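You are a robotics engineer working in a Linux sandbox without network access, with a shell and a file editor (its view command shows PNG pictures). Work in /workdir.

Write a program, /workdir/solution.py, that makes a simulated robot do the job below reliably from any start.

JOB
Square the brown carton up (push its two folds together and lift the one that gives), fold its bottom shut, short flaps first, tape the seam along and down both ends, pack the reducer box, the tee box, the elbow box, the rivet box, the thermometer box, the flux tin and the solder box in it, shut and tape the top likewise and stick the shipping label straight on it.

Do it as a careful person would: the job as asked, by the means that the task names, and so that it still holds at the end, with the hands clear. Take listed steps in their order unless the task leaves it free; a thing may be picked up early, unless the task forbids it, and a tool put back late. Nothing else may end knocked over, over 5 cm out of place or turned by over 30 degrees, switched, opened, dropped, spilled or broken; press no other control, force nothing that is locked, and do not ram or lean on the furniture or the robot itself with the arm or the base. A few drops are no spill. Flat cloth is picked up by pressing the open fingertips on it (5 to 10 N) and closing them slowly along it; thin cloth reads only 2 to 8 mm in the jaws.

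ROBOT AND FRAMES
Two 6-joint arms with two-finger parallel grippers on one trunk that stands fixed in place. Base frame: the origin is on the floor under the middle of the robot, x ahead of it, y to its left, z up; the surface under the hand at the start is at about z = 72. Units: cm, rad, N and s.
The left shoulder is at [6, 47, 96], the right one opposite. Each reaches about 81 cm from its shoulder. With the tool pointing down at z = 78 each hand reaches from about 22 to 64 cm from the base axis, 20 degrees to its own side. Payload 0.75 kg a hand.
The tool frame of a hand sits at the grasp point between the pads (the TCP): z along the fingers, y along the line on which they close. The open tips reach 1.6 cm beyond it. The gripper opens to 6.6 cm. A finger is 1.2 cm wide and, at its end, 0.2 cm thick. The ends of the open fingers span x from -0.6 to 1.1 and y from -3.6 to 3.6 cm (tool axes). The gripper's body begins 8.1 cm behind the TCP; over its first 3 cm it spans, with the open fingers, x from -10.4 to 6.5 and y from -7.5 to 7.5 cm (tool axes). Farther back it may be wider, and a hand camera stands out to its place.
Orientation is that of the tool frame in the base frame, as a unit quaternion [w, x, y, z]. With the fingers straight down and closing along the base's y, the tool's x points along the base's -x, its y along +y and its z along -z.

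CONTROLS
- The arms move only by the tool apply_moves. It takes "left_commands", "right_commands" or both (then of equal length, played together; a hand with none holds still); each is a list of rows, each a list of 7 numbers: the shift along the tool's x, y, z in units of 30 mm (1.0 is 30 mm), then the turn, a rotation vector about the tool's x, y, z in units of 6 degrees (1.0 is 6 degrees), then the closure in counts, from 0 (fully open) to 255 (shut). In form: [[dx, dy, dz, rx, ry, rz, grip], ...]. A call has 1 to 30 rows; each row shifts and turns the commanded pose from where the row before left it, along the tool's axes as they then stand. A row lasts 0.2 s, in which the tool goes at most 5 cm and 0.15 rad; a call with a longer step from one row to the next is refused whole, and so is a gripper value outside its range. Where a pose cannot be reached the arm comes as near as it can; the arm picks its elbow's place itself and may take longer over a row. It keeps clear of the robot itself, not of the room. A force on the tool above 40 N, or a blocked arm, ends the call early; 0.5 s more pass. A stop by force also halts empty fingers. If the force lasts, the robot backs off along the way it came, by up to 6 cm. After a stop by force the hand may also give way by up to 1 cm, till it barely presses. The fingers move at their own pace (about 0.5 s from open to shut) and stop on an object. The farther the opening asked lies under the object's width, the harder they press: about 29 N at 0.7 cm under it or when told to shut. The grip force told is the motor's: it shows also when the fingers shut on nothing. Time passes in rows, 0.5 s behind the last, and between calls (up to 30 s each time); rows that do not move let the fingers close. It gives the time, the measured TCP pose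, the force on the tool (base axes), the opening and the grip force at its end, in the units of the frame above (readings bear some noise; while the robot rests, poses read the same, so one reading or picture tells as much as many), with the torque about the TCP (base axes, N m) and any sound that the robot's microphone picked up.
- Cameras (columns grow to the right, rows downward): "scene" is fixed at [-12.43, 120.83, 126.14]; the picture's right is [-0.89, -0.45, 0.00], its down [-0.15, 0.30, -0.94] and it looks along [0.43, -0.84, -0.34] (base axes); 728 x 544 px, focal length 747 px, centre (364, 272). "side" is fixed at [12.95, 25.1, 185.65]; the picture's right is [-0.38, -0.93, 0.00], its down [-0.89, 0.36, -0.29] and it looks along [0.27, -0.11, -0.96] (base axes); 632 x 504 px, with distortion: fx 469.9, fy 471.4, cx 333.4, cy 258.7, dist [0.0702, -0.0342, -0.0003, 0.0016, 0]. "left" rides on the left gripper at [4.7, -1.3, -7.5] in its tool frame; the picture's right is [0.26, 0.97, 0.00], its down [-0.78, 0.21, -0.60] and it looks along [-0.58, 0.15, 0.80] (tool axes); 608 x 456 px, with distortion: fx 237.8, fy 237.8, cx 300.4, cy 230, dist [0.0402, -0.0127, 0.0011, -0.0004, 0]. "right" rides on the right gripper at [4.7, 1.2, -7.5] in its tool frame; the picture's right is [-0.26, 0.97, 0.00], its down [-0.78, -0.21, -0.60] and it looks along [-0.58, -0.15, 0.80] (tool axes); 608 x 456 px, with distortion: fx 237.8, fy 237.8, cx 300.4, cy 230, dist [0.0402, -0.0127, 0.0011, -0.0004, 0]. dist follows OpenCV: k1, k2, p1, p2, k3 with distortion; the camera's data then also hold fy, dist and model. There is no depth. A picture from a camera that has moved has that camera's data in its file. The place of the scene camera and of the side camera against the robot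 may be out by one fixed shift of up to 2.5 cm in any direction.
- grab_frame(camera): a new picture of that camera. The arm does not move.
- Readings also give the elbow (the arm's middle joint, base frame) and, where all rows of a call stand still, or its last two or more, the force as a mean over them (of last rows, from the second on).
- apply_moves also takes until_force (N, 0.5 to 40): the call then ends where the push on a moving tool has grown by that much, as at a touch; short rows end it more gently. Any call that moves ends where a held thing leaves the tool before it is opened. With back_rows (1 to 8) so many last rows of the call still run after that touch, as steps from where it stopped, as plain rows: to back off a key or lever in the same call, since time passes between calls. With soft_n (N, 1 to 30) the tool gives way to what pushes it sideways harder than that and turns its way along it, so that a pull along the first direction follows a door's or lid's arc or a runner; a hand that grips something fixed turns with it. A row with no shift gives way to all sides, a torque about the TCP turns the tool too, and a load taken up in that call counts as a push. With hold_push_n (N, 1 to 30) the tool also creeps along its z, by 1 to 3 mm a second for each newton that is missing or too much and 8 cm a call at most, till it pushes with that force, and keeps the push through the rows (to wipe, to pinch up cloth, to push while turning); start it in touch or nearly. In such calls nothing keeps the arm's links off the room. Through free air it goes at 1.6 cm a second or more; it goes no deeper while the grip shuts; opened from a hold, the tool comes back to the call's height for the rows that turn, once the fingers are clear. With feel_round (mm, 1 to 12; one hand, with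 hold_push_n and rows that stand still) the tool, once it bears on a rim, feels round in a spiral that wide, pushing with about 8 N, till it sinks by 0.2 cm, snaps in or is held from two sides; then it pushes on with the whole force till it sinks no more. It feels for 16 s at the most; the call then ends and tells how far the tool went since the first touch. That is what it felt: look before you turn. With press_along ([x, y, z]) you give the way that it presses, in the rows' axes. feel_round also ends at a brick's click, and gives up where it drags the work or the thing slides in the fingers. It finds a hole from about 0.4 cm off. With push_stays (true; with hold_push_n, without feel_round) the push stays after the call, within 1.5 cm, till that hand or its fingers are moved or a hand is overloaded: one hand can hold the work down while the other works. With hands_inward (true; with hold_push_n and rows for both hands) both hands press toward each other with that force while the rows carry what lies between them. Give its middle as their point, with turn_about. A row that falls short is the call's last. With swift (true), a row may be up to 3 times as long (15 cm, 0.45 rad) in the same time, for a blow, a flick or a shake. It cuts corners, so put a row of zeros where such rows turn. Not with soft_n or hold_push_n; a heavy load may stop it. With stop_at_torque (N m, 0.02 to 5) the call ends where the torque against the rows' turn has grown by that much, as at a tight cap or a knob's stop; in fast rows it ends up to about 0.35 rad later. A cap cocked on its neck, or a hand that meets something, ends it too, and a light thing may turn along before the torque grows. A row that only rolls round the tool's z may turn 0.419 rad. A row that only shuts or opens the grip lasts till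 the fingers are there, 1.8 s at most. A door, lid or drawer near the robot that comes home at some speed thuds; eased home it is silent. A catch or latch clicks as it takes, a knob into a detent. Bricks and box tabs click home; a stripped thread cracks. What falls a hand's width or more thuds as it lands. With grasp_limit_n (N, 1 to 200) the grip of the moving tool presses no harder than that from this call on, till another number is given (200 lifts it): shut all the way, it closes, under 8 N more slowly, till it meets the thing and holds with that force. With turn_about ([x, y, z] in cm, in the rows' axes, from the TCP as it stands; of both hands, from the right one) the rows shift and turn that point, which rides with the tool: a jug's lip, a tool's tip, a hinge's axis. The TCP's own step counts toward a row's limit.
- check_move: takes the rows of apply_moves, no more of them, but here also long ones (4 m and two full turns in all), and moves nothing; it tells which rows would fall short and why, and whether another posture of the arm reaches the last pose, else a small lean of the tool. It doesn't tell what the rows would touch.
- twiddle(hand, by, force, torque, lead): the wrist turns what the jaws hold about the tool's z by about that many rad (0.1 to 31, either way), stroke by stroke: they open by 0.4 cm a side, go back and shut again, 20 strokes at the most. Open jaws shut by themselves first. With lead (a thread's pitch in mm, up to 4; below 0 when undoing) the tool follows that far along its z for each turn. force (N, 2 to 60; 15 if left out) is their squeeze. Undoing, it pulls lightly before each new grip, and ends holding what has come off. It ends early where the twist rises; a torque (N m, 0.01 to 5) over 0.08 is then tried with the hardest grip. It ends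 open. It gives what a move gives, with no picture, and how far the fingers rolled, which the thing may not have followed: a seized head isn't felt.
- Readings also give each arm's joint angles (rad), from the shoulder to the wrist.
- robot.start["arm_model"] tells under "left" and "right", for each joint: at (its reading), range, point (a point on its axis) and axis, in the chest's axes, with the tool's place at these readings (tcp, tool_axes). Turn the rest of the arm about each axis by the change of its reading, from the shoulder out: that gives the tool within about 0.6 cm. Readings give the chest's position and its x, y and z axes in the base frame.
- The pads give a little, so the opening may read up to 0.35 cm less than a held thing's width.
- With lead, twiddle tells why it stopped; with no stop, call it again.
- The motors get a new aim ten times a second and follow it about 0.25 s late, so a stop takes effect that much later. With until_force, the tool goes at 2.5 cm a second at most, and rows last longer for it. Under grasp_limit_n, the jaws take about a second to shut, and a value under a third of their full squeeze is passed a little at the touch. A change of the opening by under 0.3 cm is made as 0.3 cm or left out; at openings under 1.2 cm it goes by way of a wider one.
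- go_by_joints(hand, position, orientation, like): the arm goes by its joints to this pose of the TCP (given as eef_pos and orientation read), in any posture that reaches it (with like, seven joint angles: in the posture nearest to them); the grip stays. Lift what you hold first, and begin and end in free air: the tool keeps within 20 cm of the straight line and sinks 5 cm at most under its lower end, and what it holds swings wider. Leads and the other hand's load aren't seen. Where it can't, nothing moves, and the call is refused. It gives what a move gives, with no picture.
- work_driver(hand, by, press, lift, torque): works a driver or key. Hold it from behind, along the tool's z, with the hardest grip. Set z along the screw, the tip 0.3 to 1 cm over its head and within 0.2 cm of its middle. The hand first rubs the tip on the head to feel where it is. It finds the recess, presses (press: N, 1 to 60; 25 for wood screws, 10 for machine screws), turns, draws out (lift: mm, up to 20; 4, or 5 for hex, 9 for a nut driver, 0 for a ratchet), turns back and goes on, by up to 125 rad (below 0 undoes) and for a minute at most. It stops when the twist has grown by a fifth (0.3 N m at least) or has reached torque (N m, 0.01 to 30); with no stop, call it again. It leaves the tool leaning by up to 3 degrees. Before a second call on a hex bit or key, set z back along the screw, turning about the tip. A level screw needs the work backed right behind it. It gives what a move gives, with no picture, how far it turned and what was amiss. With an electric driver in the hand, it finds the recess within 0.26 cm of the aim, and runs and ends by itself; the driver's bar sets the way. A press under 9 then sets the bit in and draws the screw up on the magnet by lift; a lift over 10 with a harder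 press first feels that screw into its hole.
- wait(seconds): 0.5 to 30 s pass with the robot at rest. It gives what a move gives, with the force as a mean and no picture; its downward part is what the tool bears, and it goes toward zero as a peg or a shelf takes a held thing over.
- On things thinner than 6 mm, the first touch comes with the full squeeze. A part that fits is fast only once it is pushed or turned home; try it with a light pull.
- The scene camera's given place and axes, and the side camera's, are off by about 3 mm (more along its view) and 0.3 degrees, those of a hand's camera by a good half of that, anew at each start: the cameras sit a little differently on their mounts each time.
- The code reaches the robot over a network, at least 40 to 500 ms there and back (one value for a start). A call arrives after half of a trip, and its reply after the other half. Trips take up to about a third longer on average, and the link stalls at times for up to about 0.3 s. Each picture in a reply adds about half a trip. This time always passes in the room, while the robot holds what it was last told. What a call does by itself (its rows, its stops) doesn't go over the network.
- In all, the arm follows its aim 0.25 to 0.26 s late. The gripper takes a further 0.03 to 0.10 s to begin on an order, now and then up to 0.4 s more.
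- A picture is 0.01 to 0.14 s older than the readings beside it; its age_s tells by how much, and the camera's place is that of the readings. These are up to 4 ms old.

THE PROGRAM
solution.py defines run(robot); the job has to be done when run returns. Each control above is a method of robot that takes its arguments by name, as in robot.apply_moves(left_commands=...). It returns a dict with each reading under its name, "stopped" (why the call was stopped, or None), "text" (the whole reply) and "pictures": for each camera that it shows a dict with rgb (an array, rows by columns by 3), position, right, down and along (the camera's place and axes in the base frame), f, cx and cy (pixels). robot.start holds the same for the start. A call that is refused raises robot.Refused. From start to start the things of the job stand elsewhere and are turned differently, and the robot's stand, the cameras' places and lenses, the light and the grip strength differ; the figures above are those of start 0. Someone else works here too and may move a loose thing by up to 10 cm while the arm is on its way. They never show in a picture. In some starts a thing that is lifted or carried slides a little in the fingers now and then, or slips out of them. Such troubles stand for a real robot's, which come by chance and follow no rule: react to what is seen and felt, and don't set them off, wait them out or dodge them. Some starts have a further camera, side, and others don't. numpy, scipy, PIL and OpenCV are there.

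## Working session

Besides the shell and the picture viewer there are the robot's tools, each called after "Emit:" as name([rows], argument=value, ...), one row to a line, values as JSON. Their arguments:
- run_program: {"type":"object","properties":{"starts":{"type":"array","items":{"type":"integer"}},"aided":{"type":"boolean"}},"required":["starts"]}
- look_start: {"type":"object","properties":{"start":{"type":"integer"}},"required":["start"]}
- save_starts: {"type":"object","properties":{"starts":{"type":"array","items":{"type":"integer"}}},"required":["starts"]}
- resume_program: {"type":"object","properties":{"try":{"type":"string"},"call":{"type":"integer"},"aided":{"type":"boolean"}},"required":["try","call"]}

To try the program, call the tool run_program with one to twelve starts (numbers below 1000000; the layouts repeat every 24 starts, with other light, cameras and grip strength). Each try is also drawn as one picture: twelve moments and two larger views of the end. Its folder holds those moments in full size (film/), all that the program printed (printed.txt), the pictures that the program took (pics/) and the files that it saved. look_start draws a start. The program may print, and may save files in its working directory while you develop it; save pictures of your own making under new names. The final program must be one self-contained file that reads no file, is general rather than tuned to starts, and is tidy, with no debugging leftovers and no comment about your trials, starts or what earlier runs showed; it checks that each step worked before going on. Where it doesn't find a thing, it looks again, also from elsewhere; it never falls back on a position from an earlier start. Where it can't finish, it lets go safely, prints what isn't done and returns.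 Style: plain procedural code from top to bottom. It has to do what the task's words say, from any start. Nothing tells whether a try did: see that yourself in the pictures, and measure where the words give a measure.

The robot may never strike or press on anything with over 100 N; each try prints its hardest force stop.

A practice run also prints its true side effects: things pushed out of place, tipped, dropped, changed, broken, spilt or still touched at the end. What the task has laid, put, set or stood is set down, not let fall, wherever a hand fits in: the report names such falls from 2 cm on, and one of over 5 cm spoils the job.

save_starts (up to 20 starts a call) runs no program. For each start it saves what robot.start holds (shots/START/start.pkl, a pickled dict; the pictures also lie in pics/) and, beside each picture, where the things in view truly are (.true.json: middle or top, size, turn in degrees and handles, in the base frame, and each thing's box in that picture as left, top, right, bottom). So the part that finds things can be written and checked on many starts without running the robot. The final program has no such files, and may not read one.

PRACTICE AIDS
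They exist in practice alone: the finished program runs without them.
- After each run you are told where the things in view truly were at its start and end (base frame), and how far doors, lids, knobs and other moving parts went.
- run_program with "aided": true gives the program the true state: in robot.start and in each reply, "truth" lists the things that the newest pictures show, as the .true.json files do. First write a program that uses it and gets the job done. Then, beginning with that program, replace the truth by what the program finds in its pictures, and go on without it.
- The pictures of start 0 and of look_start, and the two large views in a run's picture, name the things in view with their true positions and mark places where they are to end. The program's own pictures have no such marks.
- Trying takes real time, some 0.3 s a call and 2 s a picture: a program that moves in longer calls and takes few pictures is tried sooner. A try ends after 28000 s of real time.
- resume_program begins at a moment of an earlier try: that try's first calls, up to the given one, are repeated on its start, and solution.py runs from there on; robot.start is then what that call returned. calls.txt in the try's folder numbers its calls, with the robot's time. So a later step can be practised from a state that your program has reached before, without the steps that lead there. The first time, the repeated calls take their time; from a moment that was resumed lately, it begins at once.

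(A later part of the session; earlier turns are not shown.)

```bash
cd /workdir; ls; ls dev dev/src; wc -l dev/src/*.py
```

```text
dev
pics
runs
shots
solution.py
start0
dev:
build.py
cal0.py
cal1.py
crop.py
devtools.py
dry.py
dry2.py
drystubs.py
e1.py
e10.py
e11.py
e12.py
e13.py
e14.py
e15.py
e16.py
e17.py
e18.py
e19.py
e2.py
e20.py
e21.py
e22.py
e23.py
e24.py
e25.py
e26.py
e27.py
e28.py
e29.py
e3.py
e30.py
e31.py
e32.py
e33.py
e34.py
e35.py
e36.py
e37.py
e38.py
e39.py
e4.py
e40.py
e5.py
e6.py
e7.py
e8.py
e9.py
ed.py
env.py
guns.pkl
itemtest.py
l.sh
last.sh
layouts.pkl
lib0.py
lib1.py
m.sh
map.py
mont.py
near.py
packtest.py
s.sh
src
src_070
t.sh
v.py
v.sh
vis0.py

dev/src:
10_geometry.py
20_arm.py
30_motion.py
40_vision.py
50_survey.py
55_things.py
60_table.py
70_carton.py
80_tape.py
85_pack.py
90_label.py
95_run.py
   123 dev/src/10_geometry.py
    82 dev/src/20_arm.py
   280 dev/src/30_motion.py
   204 dev/src/40_vision.py
   193 dev/src/50_survey.py
   152 dev/src/55_things.py
   148 dev/src/60_table.py
   434 dev/src/70_carton.py
   246 dev/src/80_tape.py
   144 dev/src/85_pack.py
    89 dev/src/90_label.py
    72 dev/src/95_run.py
  2167 total
```

```bash
cd /workdir/dev; cat src/10_*.py src/20_*.py
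```

```text
"""Squares up a flat carton, tapes its bottom, packs it, tapes its top and labels it.

Lengths are in cm, forces in N, joint angles in rad and all other angles in degrees.
"""
import itertools
import re
from collections import namedtuple
from contextlib import suppress
from functools import partial
from types import SimpleNamespace

import cv2
import numpy as np
from scipy.optimize import minimize
from scipy.spatial.transform import Rotation


class Trouble(Exception):
    """A step has not done what it should."""


S = SimpleNamespace()  # the robot and all that is known about it and the table
HANDS = ("left", "right")
TABLE = 72.0
X, Y, Z = np.eye(3)
CORNERS = np.array(list(itertools.product((-1.0, 1.0), repeat=3)))


def check(condition, complaint):
    if not condition:
        raise Trouble(complaint)


# ---------------------------------------------------------------- geometry

def vec(*values):
    return np.array(values, float)


def norm(v):
    return float(np.linalg.norm(v))


def unit(v):
    return np.asarray(v, float) / norm(v)


def cos(degrees):
    return np.cos(np.radians(degrees))


def sin(degrees):
    return np.sin(np.radians(degrees))


def wrap(degrees, period=360):
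    return (degrees + period / 2) % period - period / 2


def heading(azimuth):
    return vec(cos(azimuth), sin(azimuth), 0)


def azimuth_of(v):
    return float(np.degrees(np.arctan2(v[1], v[0])))


def rotation(rotvec):
    return Rotation.from_rotvec(rotvec).as_matrix()


def rotvec_of(R):
    return Rotation.from_matrix(R).as_rotvec()


def turn(axis, degrees):
    return rotation(np.radians(degrees) * axis)


def frame(z, y):
    """Axes with the given z, and with y as near as can be to the given y."""
    z = unit(z)
    y = unit(y - z * (y @ z))
    return np.column_stack([np.cross(y, z), y, z])


def grid(*axes):
    return np.stack(np.meshgrid(*axes, indexing="ij"), -1).reshape(-1, len(axes))


def span(reach, step):
    """Evenly spaced values from -reach to reach, with 0 among them."""
    count = int(round(reach / step))
    return step * np.arange(-count, count + 1)


def placed(points, pose):
    """Points of a thing that stands at pose = (x, y, yaw)."""
    return np.asarray(points, float) @ turn(Z, pose[2]).T + vec(pose[0], pose[1], 0)


def gap_to_block(points, low, high):
    """Distances of points from a block with these corners; negative inside it."""
    beyond = np.maximum(np.asarray(low) - points, points - np.asarray(high))
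    return np.linalg.norm(np.maximum(beyond, 0), axis=-1) + np.minimum(beyond.max(-1), 0)


def least_squares(residuals, x, middle, sigma, scale, rounds=3):
    """Robust Gauss-Newton fit of x, which beforehand is known to be middle +- sigma."""
    for _ in range(rounds):
        r = residuals(x)
        J = np.column_stack([(residuals(x + step) - r) * 1e3 for step in np.diag(sigma) * 1e-3])
        weighted = J.T / (1 + (r / scale) ** 2) / 4
        x = x - sigma * np.linalg.solve(weighted @ J + np.eye(len(x)), weighted @ r + (x - middle) / sigma)
    return x


def climb(score, x, steps):
    """The x near the given one with the highest score."""
    for share in (1, -0.5):
        simplex = np.vstack([x, x + share * np.diag(steps)])
        x = minimize(lambda x: -score(x), x, method="Nelder-Mead", options=dict(initial_simplex=simplex, maxfev=150)).x
    return x

# ---------------------------------------------------------------- the arms

SHOULDER = {"left": vec(6, 47, 96), "right": vec(6, -47, 96)}
MIRROR = {"left": -1, "right": 1}
UPPER_ARM, FOREARM, HAND_LENGTH = np.hypot(30, 5.955), 30.0, 19.97
ELBOW_BEND = np.arctan2(5.955, 30)
LOWEST = vec(-3.054, -1.815, 0.035, -3.054, -1.8326, -3.054)
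HIGHEST = vec(3.054, 1.2217, 3.1067, 3.054, 2.199, 3.054)
GIVE = np.radians(vec(0.78, 0.2, 0.17, 2, 0.33, 2.5))  # how far the joints yield per N m
OPEN = 6.6


def about_z(angle):
    c, s = np.cos(angle), np.sin(angle)
    return np.array([[c, -s, 0], [s, c, 0], [0, 0, 1]])


def about_y(angle):
    c, s = np.cos(angle), np.sin(angle)
    return np.array([[c, 0, s], [0, 1, 0], [-s, 0, c]])


def joints_in(reply, hand):
    return np.delete(np.array(reply[hand + "_joint angles"], float), 2)


def elbow_of(hand, q):
    return SHOULDER[hand] + UPPER_ARM * (about_z(MIRROR[hand] * q[0]) @ about_y(q[1] + ELBOW_BEND))[:, 2]


def tool_pose(hand, q):
    m = MIRROR[hand]
    forearm = about_z(m * q[0]) @ about_y(q[1] + q[2])
    R = forearm @ about_z(m * q[3]) @ about_y(q[4]) @ about_z(m * q[5])
    return elbow_of(hand, q) + FOREARM * forearm[:, 2] + HAND_LENGTH * R[:, 2], R


def wrist_of(hand, p, R):
    """The middle of the wrist, from the shoulder."""
    return p - HAND_LENGTH * R[:, 2] - SHOULDER[hand]


def postures(hand, p, R):
    """The two sets of joint angles that bring the tool to a pose, or as near to it as the arm reaches."""
    m = MIRROR[hand]
    wrist = wrist_of(hand, p, R)
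    d = min(norm(wrist), UPPER_ARM + FOREARM - 0.01)
    waist = np.arctan2(wrist[1], wrist[0])
    lean = np.arctan2(np.hypot(wrist[0], wrist[1]), wrist[2])
    upper = lean - np.arccos((UPPER_ARM ** 2 + d ** 2 - FOREARM ** 2) / (2 * UPPER_ARM * d))
    fore = lean + np.arccos((FOREARM ** 2 + d ** 2 - UPPER_ARM ** 2) / (2 * FOREARM * d))
    M = (about_z(waist) @ about_y(fore)).T @ R
    return [vec(m * waist, upper - ELBOW_BEND, fore - upper + ELBOW_BEND,
                m * np.arctan2(s * M[1, 2], s * M[0, 2]), s * np.arccos(np.clip(M[2, 2], -1, 1)),
                m * np.arctan2(s * M[2, 1], -s * M[2, 0])) for s in (1, -1)]


def posture_near(hand, p, R, near):
    """The joint angles for a pose that follow on smoothly from those given."""
    choices = postures(hand, p, R)
    for q in choices:
        q[[3, 5]] += 2 * np.pi * np.round((near - q)[[3, 5]] / (2 * np.pi))
    return min(choices, key=lambda q: np.abs(q - near).sum())


def jacobian(hand, q):
    """Motion of the tool (m, rad) per rad of each joint."""
    p, R = tool_pose(hand, q)
    moved = [tool_pose(hand, q + step) for step in 1e-5 * np.eye(6)]
    return np.column_stack([np.r_[(p2 - p) / 100, rotvec_of(R2 @ R.T)] for p2, R2 in moved]) / 1e-5


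DOWNWARD = np.diag([-1.0, 1, -1])
TO_JOINTS = {hand: np.linalg.inv(jacobian(hand, postures(hand, SHOULDER[hand] + vec(32, 0, -16), DOWNWARD)[0]))
             for hand in HANDS}


def joint_offsets(hand, error):
    """How far the joints are off their readings, from the tool's shift and turn in a middling pose."""
    return TO_JOINTS[hand] @ error[6:]
```

```bash
cd /workdir/dev; cat src/30_*.py src/40_*.py
```

```text
# ---------------------------------------------------------------- poses to aim at

Aim = namedtuple("Aim", "p R opening push", defaults=(None, np.zeros(6)))  # push: force (N) and torque (N m)
NO_FORCE = np.zeros(3)


def leaning(azimuth, tilt, roll=0):
    """The tool leaning from straight down toward an azimuth; unrolled, its camera is on the trailing side."""
    return turn(Z, azimuth) @ turn(Y, -tilt) @ DOWNWARD @ turn(Z, roll)


def tips_at(point, R, opening=None, force=NO_FORCE):
    return Aim(point - 1.6 * R[:, 2], R, opening, np.r_[force, NO_FORCE])


def corner_at(point, R, opening=None, force=NO_FORCE):
    """Aims the fingertips' corners that lie away from the camera."""
    return tips_at(point + 0.6 * R[:, 0], R, opening, force)


def shifted(aim, shift):
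    return Aim(aim.p + shift, aim.R, aim.opening)


def backed(aim, distance):
    return shifted(aim, -distance * aim.R[:, 2])


def measured(hand):
    return Aim(*tool_pose(hand, true_joints(hand)))


def aimed(hand):
    arm = S.arm[hand]
    return Aim(*tool_pose(hand, arm.q), arm.opening, arm.push)


def true_joints(hand):
    return joints_in(S.reply, hand) + joint_offsets(hand, S.errors[hand])


def opening_of(hand):
    return S.reply[hand + "_opening"]


# ---------------------------------------------------------------- keeping clear

HAND_PARTS = {hand: [((-2.5, -7.5, -10.7), (2.5, 7.5, -8.1)), ((-2.8, -3, -22), (2.8, 3, -10.5)),
                     ((-10.8, -2.4, -13.8), (-2.5, 2.4, -10.2)),
                     ((4.2, 1.25 * m - 1.2, -9.4), (6.6, 1.25 * m + 1.2, -6.8))] for hand, m in MIRROR.items()}


def block_points(low, high):
    """Points along the edges of a block."""
    axes = [np.linspace(a, b, int((b - a) / 2) + 2) for a, b in zip(low, high)]
    points = grid(*axes)
    return points[((points == low) | (points == high)).sum(1) >= 2]


BODY_POINTS = {hand: np.vstack([block_points(*part) for part in parts]) for hand, parts in HAND_PARTS.items()}


def finger_points(opening):
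    a, b, outer, s = grid([-1, 1], [-1, 1], [0, 1], [0, 1, 2, 3, 4, 5, 6, 8]).T
    stout = np.minimum(s, 6)
    return np.column_stack([a * (0.6 + 0.36 * stout), b * (opening / 2 + outer * (0.2 + 0.4 * stout)), 1.6 - s])


def hand_points(hand, opening, load=None):
    """Points on a hand and on the blocks that it carries, in the tool's axes."""
    load = S.arm[hand].load if load is None else load
    return np.vstack([finger_points(opening), BODY_POINTS[hand]] + [block_points(*part) for part in load])


def hand_blocks(hand, aim):
    wide = S.arm[hand].opening / 2
    fingers = [((-1.4, -wide - 1, -1.5), (1.4, wide + 1, 1.6)), ((-2.6, -wide - 2.4, -8), (2.6, wide + 2.4, -1.5))]
    return [(aim.p, aim.R, low, high) for low, high in HAND_PARTS[hand] + fingers + S.arm[hand].load]


def gaps(points, blocks):
    """The distance of each point from the nearest block, given as origin, axes and two corners."""
    return np.min([gap_to_block((points - origin) @ R, low, high) for origin, R, low, high in blocks], 0)


def room(points, aims, blocks):
    """The least distance from the blocks of points that ride with the tool, at each of these poses."""
    return gaps(np.array([aim[0] + points @ aim[1].T for aim in aims]), blocks).min(1)


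# ---------------------------------------------------------------- moving

Row = namedtuple("Row", "q opening push")


def adopt(hand):
    """Takes the pose in which the arm stands as the commanded one, as the robot does after a stop."""
    arm = S.arm[hand]
    arm.q, arm.sent = true_joints(hand), tool_pose(hand, joints_in(S.reply, hand))
    arm.push, arm.way, arm.bias = np.zeros((3, 6))


def as_read(hand, q):
    return np.clip(q - joint_offsets(hand, S.errors[hand]) - S.arm[hand].bias, LOWEST + 0.004, HIGHEST - 0.004)


def command(hand, row):
    """The robot's row for these joint angles, led by what friction, weight and the push take away."""
    arm = S.arm[hand]
    arm.way = np.clip(arm.way + (row.q - arm.q) / 0.002, -1, 1)
    arm.q, arm.opening, arm.push = row
    weight = norm(wrist_of(hand, *tool_pose(hand, row.q))[:2]) / 9.5
    lead = np.radians(vec(0.12, 0.15 + 0.09 * weight, 0.47, 0.2, 0.25, 0.12) * arm.way - vec(0, 0.1 * weight, 0, 0, 0, 0))
    if row.push.any():
        lead += GIVE * (jacobian(hand, row.q).T @ row.push)
    (p0, R0), (p, R) = arm.sent, tool_pose(hand, as_read(hand, row.q + lead))
    shift, spin = (p - p0) @ R0, rotvec_of(R0.T @ R)
    shift *= 4.95 / max(norm(shift), 4.95)
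    spin *= 0.149 / max(norm(spin), 0.149)
    arm.sent = p0 + R0 @ shift, R0 @ rotation(spin)
    return [*map(float, shift / 3), *map(float, np.degrees(spin) / 6), float(np.clip(255 * (1 - row.opening / OPEN), 0, 255))]


def play(rows, free=False):
    """Plays each hand's rows. Where they end in free air, the arm's error there is learnt."""
    count = max(map(len, rows.values()))
    audit(rows)  #D
    for first in range(0, count, 30):
        commands = {hand + "_commands": [command(hand, own[min(i, len(own) - 1)]) for i in range(first, min(first + 30, count))]
                    for hand, own in rows.items()}
        S.reply = S.robot.apply_moves(**commands)
        S.heard += re.findall(r"\w+", S.reply["text"].partition("heard:")[2].partition("\n")[0])
        report(rows)  #D
        for hand in HANDS:
            if S.reply["stopped"] or (hand in rows and hand + " hand out of reach" in S.reply["text"]):
                adopt(hand)
        check(not S.reply["stopped"], S.reply["stopped"])
    for hand in rows if free else ():
        S.arm[hand].bias += np.clip(true_joints(hand) - S.arm[hand].q, -0.03, 0.03) * vec(0.6, 0.6, 0.6, 0.2, 0.6, 0.2)


def straight_rows(hand, q, start, aim, count):
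    spin = rotvec_of(start.R.T @ aim.R)
    rows = []
    for share in np.arange(1, count + 1) / count:
        q = posture_near(hand, start.p + share * (aim.p - start.p), start.R @ rotation(share * spin), q)
        rows.append(Row(q, start.opening if aim.opening is None else aim.opening, start.push + share * (aim.push - start.push)))
    return rows


def rows_needed(start, aim, step, spin=0.125):
    steps = norm(aim.p - start.p) / step, norm(rotvec_of(start.R.T @ aim.R)) / spin, norm(aim.push - start.push) / 3
    return int(max(steps) + 0.999) or 1


def move(step=4.0, spin=0.125, rest=0, free=False, **ways):
    """Moves one hand or both, in step, along straight lines through their lists of aims."""
    ways = {hand: way if isinstance(way, list) else [way] for hand, way in ways.items()}
    rows = {hand: [Row(S.arm[hand].q, S.arm[hand].opening, S.arm[hand].push)] for hand in ways}
    for i in range(max(map(len, ways.values()))):
        legs = {hand: (Aim(*tool_pose(hand, rows[hand][-1].q), *rows[hand][-1][1:]), way[min(i, len(way) - 1)])
                for hand, way in ways.items()}
        count = max(rows_needed(*leg, step, spin) for leg in legs.values())
        for hand, leg in legs.items():
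            rows[hand] += straight_rows(hand, rows[hand][-1].q, *leg, count)
    play({hand: own[1:] + own[-1:] * rest for hand, own in rows.items()}, free)


def set_fingers(hand, opening):
    arm = S.arm[hand]
    play({hand: [Row(arm.q, opening, arm.push)] * 4})


def settle(*hands):
    """Brings hands in free air closer to their aims."""
    for _ in range(2):
        astray = [hand for hand in hands if norm(measured(hand).p - aimed(hand).p) > 0.2]
        for hand in astray:
            lag = S.arm[hand].q - true_joints(hand)
            S.arm[hand].way = np.where(np.abs(lag) > 0.002, np.sign(lag), S.arm[hand].way)
        if astray:
            play({hand: [Row(S.arm[hand].q, S.arm[hand].opening, S.arm[hand].push)] * 2 for hand in astray}, True)


def joint_paths(hand, aims):
    """For both postures of the wrist: the room (rad) to joint limits, stretched elbow and wrist, and the path."""
    paths = []
    for q in postures(hand, aims[0].p, aims[0].R):
        path = [q]
        for start, aim in zip(aims, aims[1:]):
            path += [row.q for row in straight_rows(hand, path[-1], start, aim, rows_needed(start, aim, 5, 0.25))]
        read = np.array(path) - joint_offsets(hand, S.errors[hand])
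        margins = read - LOWEST, HIGHEST - read, read[:, 2] - ELBOW_BEND, np.abs(read[:, 4])
        paths.append((min(margin.min() for margin in margins), np.array(path)))
    return paths


def effort(hand, q):
    """How much it takes to get to these joint angles."""
    return np.abs(q - S.arm[hand].q).sum() + 3 * (q[4] * S.arm[hand].q[4] < 0)


def posture_for(hand, aims):
    """Joint angles for the first of the aims from which the arm can follow the others."""
    margin, path = max(joint_paths(hand, aims), key=lambda choice: min(choice[0], 0.25) - 0.005 * effort(hand, choice[1][0]))
    if margin < 0.12: note("   MARGIN", hand, round(margin, 2), path[0], path.min(0), path.max(0))  #D
    return path[0]


def ease(hand, aims):
    """How much room (rad), up to what is ample, the joints have along these aims."""
    return min(0.4, max(margin for margin, _ in joint_paths(hand, aims)))


def joint_rows(hand, start, goal):
    poses = [Aim(*tool_pose(hand, q)) for q in np.linspace(start, goal, 11)]
    speed = max(max(norm(b.p - a.p) / 4.2, norm(rotvec_of(a.R.T @ b.R)) / 0.13) for a, b in zip(poses, poses[1:]))
    return list(np.linspace(start, goal, int(max(10 * speed, np.abs(goal - start).max() / 0.16)) + 2)[1:])


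def detour(hand, q, shift):
    """Joint angles along a straight line from q."""
    start = Aim(*tool_pose(hand, q))
    return [q] + [row.q for row in straight_rows(hand, q, start, shifted(start, shift), int(norm(shift) / 4) + 1)]


def clear_route(hand, goal, opening):
    """A way out, across and in to these joint angles that keeps the hand clear of everything."""
    other = HANDS[hand == "left"]
    blocks = obstacles() + hand_blocks(other, aimed(other))
    points = hand_points(hand, max(opening, S.arm[hand].opening))
    aside = -MIRROR[hand] * Y
    shifts = [0 * Z, 6 * Z, 12 * Z, 6 * Z + 10 * aside, 19 * Z, 14 * Z + 18 * aside]
    wanted = min(3.0, room(points, [tool_pose(hand, q) for q in (S.arm[hand].q, goal)], blocks).min() - 0.2)
    best = (-np.inf, [], [goal], [])
    for out, back in sorted(itertools.product(shifts, shifts), key=lambda pair: norm(pair[0]) + norm(pair[1])):
        leaving, coming = detour(hand, S.arm[hand].q, out), detour(hand, goal, back)[::-1]
        between = joint_rows(hand, leaving[-1], coming[0])
        if min(np.min(np.array(leaving + coming) - LOWEST), np.min(HIGHEST - np.array(leaving + coming))) < -0.1:
            continue
        ends = room(points, [tool_pose(hand, q) for q in leaving + coming], blocks).min() - wanted
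        middle = room(points, [tool_pose(hand, q) for q in between], blocks)
        share = np.linspace(0, 1, len(middle))
        score = min(ends, (middle - np.minimum(3.0, wanted + 1.0 * len(middle) * np.minimum(share, 1 - share))).min())
        if score > best[0]:
            best = (score, leaving[1:] if out.any() else [], between, coming[1:] if back.any() else [])
        if score >= 0:
            break
    if best[0] < 0: note("   ROUTE", hand, round(best[0], 1), round(wanted, 1))  #D
    check(best[0] > -3, f"the {hand} hand finds no clear way")
    return best[1:]


def flip_wrist(hand, q):
    """Goes by joints to the wrist's other posture, which rows cannot reach."""
    arm = S.arm[hand]
    read = as_read(hand, q)
    p, R = tool_pose(hand, read)
    S.reply = S.robot.go_by_joints(hand=hand, position=p.tolist(), like=np.insert(read, 2, 0).tolist(),
                                   orientation=np.roll(Rotation.from_matrix(R).as_quat(), 1).tolist())
    arm.q, arm.sent = q, (p, R)
    report([hand])  #D
    if S.reply["stopped"]:
        adopt(hand)
    check(not S.reply["stopped"], S.reply["stopped"])


def travel(hand, *aims, goal=None):
    """Takes a hand through free air to the first aim, in a posture that also suits the later ones."""
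    goal = posture_for(hand, aims) if goal is None else goal
    opening = S.arm[hand].opening if aims[0].opening is None else aims[0].opening
    leaving, between, coming = clear_route(hand, goal, opening)
    rows = [Row(q, S.arm[hand].opening, aims[0].push) for q in leaving]
    if goal[4] * S.arm[hand].q[4] < 0:
        if rows:
            play({hand: rows})
        flip_wrist(hand, between[-1])
        rows, between = [], between[-1:]
    play({hand: rows + [Row(q, opening, aims[0].push) for q in between + coming]}, True)

# ---------------------------------------------------------------- pictures

def view_from(camera, picture, reply):
    """A picture with its camera's pose and the images that the searches work on."""
    view = SimpleNamespace(camera=camera, picture=picture, R=np.column_stack(
        [picture["right"], picture["down"], picture["along"]]), t=np.array(picture["position"], float))
    view.told, view.reply = (view.R, view.t), reply
    if camera in HANDS:
        view.q = joints_in(reply, camera)
        p, R = tool_pose(camera, view.q)
        view.told = R.T @ view.R, R.T @ (view.t - p)
    view.R, view.t = camera_pose(view, S.errors[camera])
    red, green, blue = cv2.split(np.log(cv2.GaussianBlur(picture["rgb"].astype(np.float32), (0, 0), 1.0) + 4))
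    view.light, view.warmth = (red + green + blue) / 3, red - blue
    view.green = green - 0.6 * red - 0.4 * blue
    dark = (picture["rgb"].max(2) < 55).astype(np.uint8)
    view.dark = cv2.dilate(dark, np.ones((5, 5), np.uint8)) > 0
    return view


def look(camera):
    return view_from(camera, S.robot.grab_frame(camera=camera)["pictures"][camera], S.reply)


def camera_pose(view, error, play=0):
    """Where a camera truly is, given its turn and shift on its mount and, for a hand, the tool's error."""
    R, t = view.told[0] @ rotation(error[:3]), view.told[1] + error[3:6]
    if view.camera not in HANDS:
        return R, t
    p, tool = tool_pose(view.camera, view.q + joint_offsets(view.camera, error) + play)
    return tool @ R, p + tool @ t


def project(view, points, pose=None):
    """Pixels of points; those outside the lens's field land far outside the picture."""
    R, t = pose or (view.R, view.t)
    local = (points - t) @ R
    depth = np.maximum(local[..., 2], 1e-3)
    x, y = local[..., 0] / depth, local[..., 1] / depth
    c = view.picture
    k1, k2, p1, p2, k3 = c.get("dist", np.zeros(5))
    r2 = np.minimum(x * x + y * y, 3.0)
    gain = 1 + r2 * (k1 + r2 * (k2 + r2 * k3))
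    u = x * gain + 2 * p1 * x * y + p2 * (r2 + 2 * x * x)
    v = y * gain + 2 * p2 * x * y + p1 * (r2 + 2 * y * y)
    pixels = np.stack([c["f"] * u + c["cx"], c.get("fy", c["f"]) * v + c["cy"]], -1)
    return np.where(local[..., 2:] > 1, np.clip(pixels, -5000, 5000), -5000)


def sample(image, pixels):
    """The image's values at the pixels; NaN outside it."""
    rows = pixels.reshape(-1, pixels.shape[-2], 2).astype(np.float32)
    values = [cv2.remap(image, part, None, cv2.INTER_LINEAR, borderValue=(np.nan,) * 4)
              for part in np.array_split(rows, len(rows) // 30000 + 1)]
    return np.concatenate(values).reshape(pixels.shape[:-1] + image.shape[2:])


def across(view, points, tangents, pose=None):
    """Pixels of points on edges, and unit vectors across these edges in the picture."""
    pixels = project(view, points, pose)
    along = project(view, points + 0.1 * tangents, pose) - pixels
    normals = np.stack([-along[..., 1], along[..., 0]], -1)
    return pixels, normals / (np.linalg.norm(normals, axis=-1, keepdims=True) + 1e-9)


def line(a, b, spacing=1.0):
    """Rows along an edge, short of its ends: point, tangent, and the side on which card lies if that is known."""
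    a, b = np.asarray(a, float), np.asarray(b, float)
    count = max(2, int(round(norm(b - a) / spacing)))
    return np.array([np.r_[a + (b - a) * (i + 0.5) / count, unit(b - a), 0] for i in range(count)])


def edges_at(edges, pose):
    return placed(edges[:, :3], pose), edges[:, 3:6] @ turn(Z, pose[2]).T


def slopes(image):
    return [cv2.Sobel(image.astype(np.float32), -1, *order, scale=1 / 8) for order in ((1, 0), (0, 1))]


def edge_image(view, blur):
    """Per pixel: the doubled direction across its edge, as long as that edge is clear, and the way into card."""
    doubled, strength = 0, 0
    for image in (view.light, 0.6 * view.warmth, 1.5 * view.green):
        dx, dy = slopes(image - cv2.GaussianBlur(image, (0, 0), 3))
        doubled, strength = doubled + np.dstack([dx * dx - dy * dy, 2 * dx * dy]), strength + dx * dx + dy * dy
    strongest = cv2.dilate(strength, np.ones((5, 5), np.uint8))
    edges = doubled / (strongest[..., None] + 0.02 ** 2) * np.hypot(1, 1.3 * blur)
    _, warmth, green = S.wood[view.camera]
    card = np.clip((view.green - green) / 0.04, 0, 1) * np.clip((view.warmth - warmth + 0.25) / 0.15, 0, 1)
    inward = np.dstack(slopes(card)) * 2.5 * np.hypot(1.5, blur)
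    return cv2.GaussianBlur(np.dstack([edges, inward]).astype(np.float32), (0, 0), blur)


def block_faces(low, high):
    """The top and the sides of a block, each as a corner and two sides."""
    low, high = vec(*low), vec(*high)
    dx, dy, dz = np.diag(high - low)
    return [(high, -dx, -dy), (high, -dx, -dz), (high, -dy, -dz), (low, dx, dz), (low, dy, dz)]


def rims(faces, spacing=1.0):
    sides = [(a, a + step) for o, u, v in faces for a, step in ((o, u), (o, v), (o + u, v), (o + v, u))]
    return np.unique(np.vstack([line(a, b, spacing) for a, b in sides]).round(2), axis=0)


def ring(middle, radius, spacing=0.7):
    corners = [vec(*middle) + radius * heading(a) for a in np.linspace(0, 360, int(np.pi * radius / spacing) + 1)]
    return np.vstack([line(a, b, spacing) for a, b in zip(corners, corners[1:])])


def hidden(points, faces, eye, margin):
    """Whether the eye's ray to each point meets a face at least the margin before it."""
    rays = points - eye
    met = np.zeros(len(points), bool)
    for o, u, v in faces:
        to_face = np.linalg.inv(np.column_stack([u, v, unit(np.cross(u, v))]))
        start, step = to_face @ (eye - o), rays @ to_face.T
        share = -start[2] / (step[:, 2] + 1e-9)
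        inside = (np.abs(start[:2] + share[:, None] * step[:, :2] - 0.5) < 0.51).all(1)
        met |= inside & (share > 0) & ((1 - share) * np.linalg.norm(rays, axis=1) > margin)
    return met


def in_sight(edges, faces, eye):
    return edges[~hidden(edges[:, :3], faces, eye, 0.7)]


def card_edges(edges, faces, eye):
    """The edges in sight of a thing of card, with the side on which it lies for those that outline it."""
    edges = in_sight(edges, faces, eye)
    side = np.cross(edges[:, :3] - eye, edges[:, 3:6])
    side *= 0.6 / (np.linalg.norm(side, axis=1, keepdims=True) + 1e-9)
    edges[:, 6] = np.subtract(*[1.0 * hidden(edges[:, :3] + way * side, faces, eye, -99) for way in (1, -1)])
    return edges


def search(views, parts_for, pose, reach, swing, step):
    """Tries poses round the given one for the best fit of a thing's edges to the pictures.

    parts_for(eye) lists the thing's parts as seen from there, each as a list of the shapes it may take.
    Returns the pose, the number of each part's shape, and the share of the edges that was seen.
    """
    shifts = grid(span(reach, step), span(reach, step), [0])
    sights = []
    for view in views:
        parts = parts_for((view.t - vec(pose[0], pose[1], 0)) @ turn(Z, pose[2]))
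        shapes = [shape for part in parts for shape in part]
        edges = np.vstack(shapes)
        points, tangents = edges_at(edges, pose)
        rays = (points - view.t) / np.linalg.norm(points - view.t, axis=1, keepdims=True)
        broadside = np.linalg.norm(np.cross(rays, tangents), axis=1, keepdims=True)
        owner = broadside * np.repeat(np.eye(len(shapes)), [len(shape) for shape in shapes], 0)
        blur = 0.5 + 0.4 * step * view.picture["f"] / norm(view.t - vec(pose[0], pose[1], TABLE))
        sights.append((view, edges, owner, edge_image(view, blur)))
    cuts = np.cumsum([len(part) for part in parts])[:-1]
    best = (-np.inf,)
    for yaw in pose[2] + span(swing, 4 * step):
        score, count = 0, 0
        for view, edges, owner, image in sights:
            points, tangents = edges_at(edges, (pose[0], pose[1], yaw))
            nx, ny = across(view, points, tangents)[1].T
            seen = sample(image, project(view, points + shifts[:, None]))
            edge = np.maximum(seen[..., 0] * (nx * nx - ny * ny) + seen[..., 1] * 2 * nx * ny, 0)
            outline = np.clip((seen[..., 2] * nx + seen[..., 3] * ny) * edges[:, 6], -0.2, 1)
            score = score + np.nan_to_num(edge + outline - 0.15) @ owner
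            count = count + np.isfinite(edge[len(edge) // 2]) @ owner
        scores = np.split(score, cuts, 1)
        total = sum(part.max(1) for part in scores)
        i = total.argmax()
        if total[i] > best[0]:
            chosen = [int(part[i].argmax()) for part in scores]
            share = 0.15 + total[i] / max(1, sum(part[k] for part, k in zip(np.split(count, cuts), chosen)))
            best = (total[i], vec(pose[0] + shifts[i, 0], pose[1] + shifts[i, 1], yaw), chosen, float(share))
    return best[1:]


def locate(views, edges_for, pose, reach=1.5, swing=6):
    """The pose of a rigid thing near the given one, and the share of its edges that was seen."""
    pose = search(views, lambda eye: [[edges_for(eye)]], pose, reach, swing, 0.3)[0]
    pose, _, share = search(views, lambda eye: [[edges_for(eye)]], pose, 0.4, min(swing, 2), 0.1)
    return pose, share


def silhouette(view, points):
    """1 where the picture shows the convex body with these corners."""
    mask = np.zeros(view.light.shape, np.uint8)
    cv2.fillConvexPoly(mask, cv2.convexHull(np.int32(16 * project(view, points))), 255, cv2.LINE_AA, 4)
    return mask / np.float32(255)


def robot_in(view):
    """Where a fixed camera's picture shows the robot's own arms."""
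    bodies = []
    for hand in HANDS if view.camera not in HANDS else ():
        q = joints_in(view.reply, hand) + joint_offsets(hand, S.errors[hand])
        p, R = tool_pose(hand, q)
        parts = [finger_points(view.reply[hand + "_opening"])] + [block_points(low - vec(1, 1, 1), high + vec(1, 1, 1))
                                                                 for low, high in HAND_PARTS[hand]]
        joints = SHOULDER[hand], elbow_of(hand, q), p - HAND_LENGTH * R[:, 2]
        bodies += [p + part @ R.T for part in parts]
        bodies += [np.vstack([a + 3.5 * CORNERS, b + 3.5 * CORNERS]) for a, b in zip(joints, joints[1:])]
    return sum((silhouette(view, body) for body in bodies), np.zeros(view.light.shape)) > 0
```

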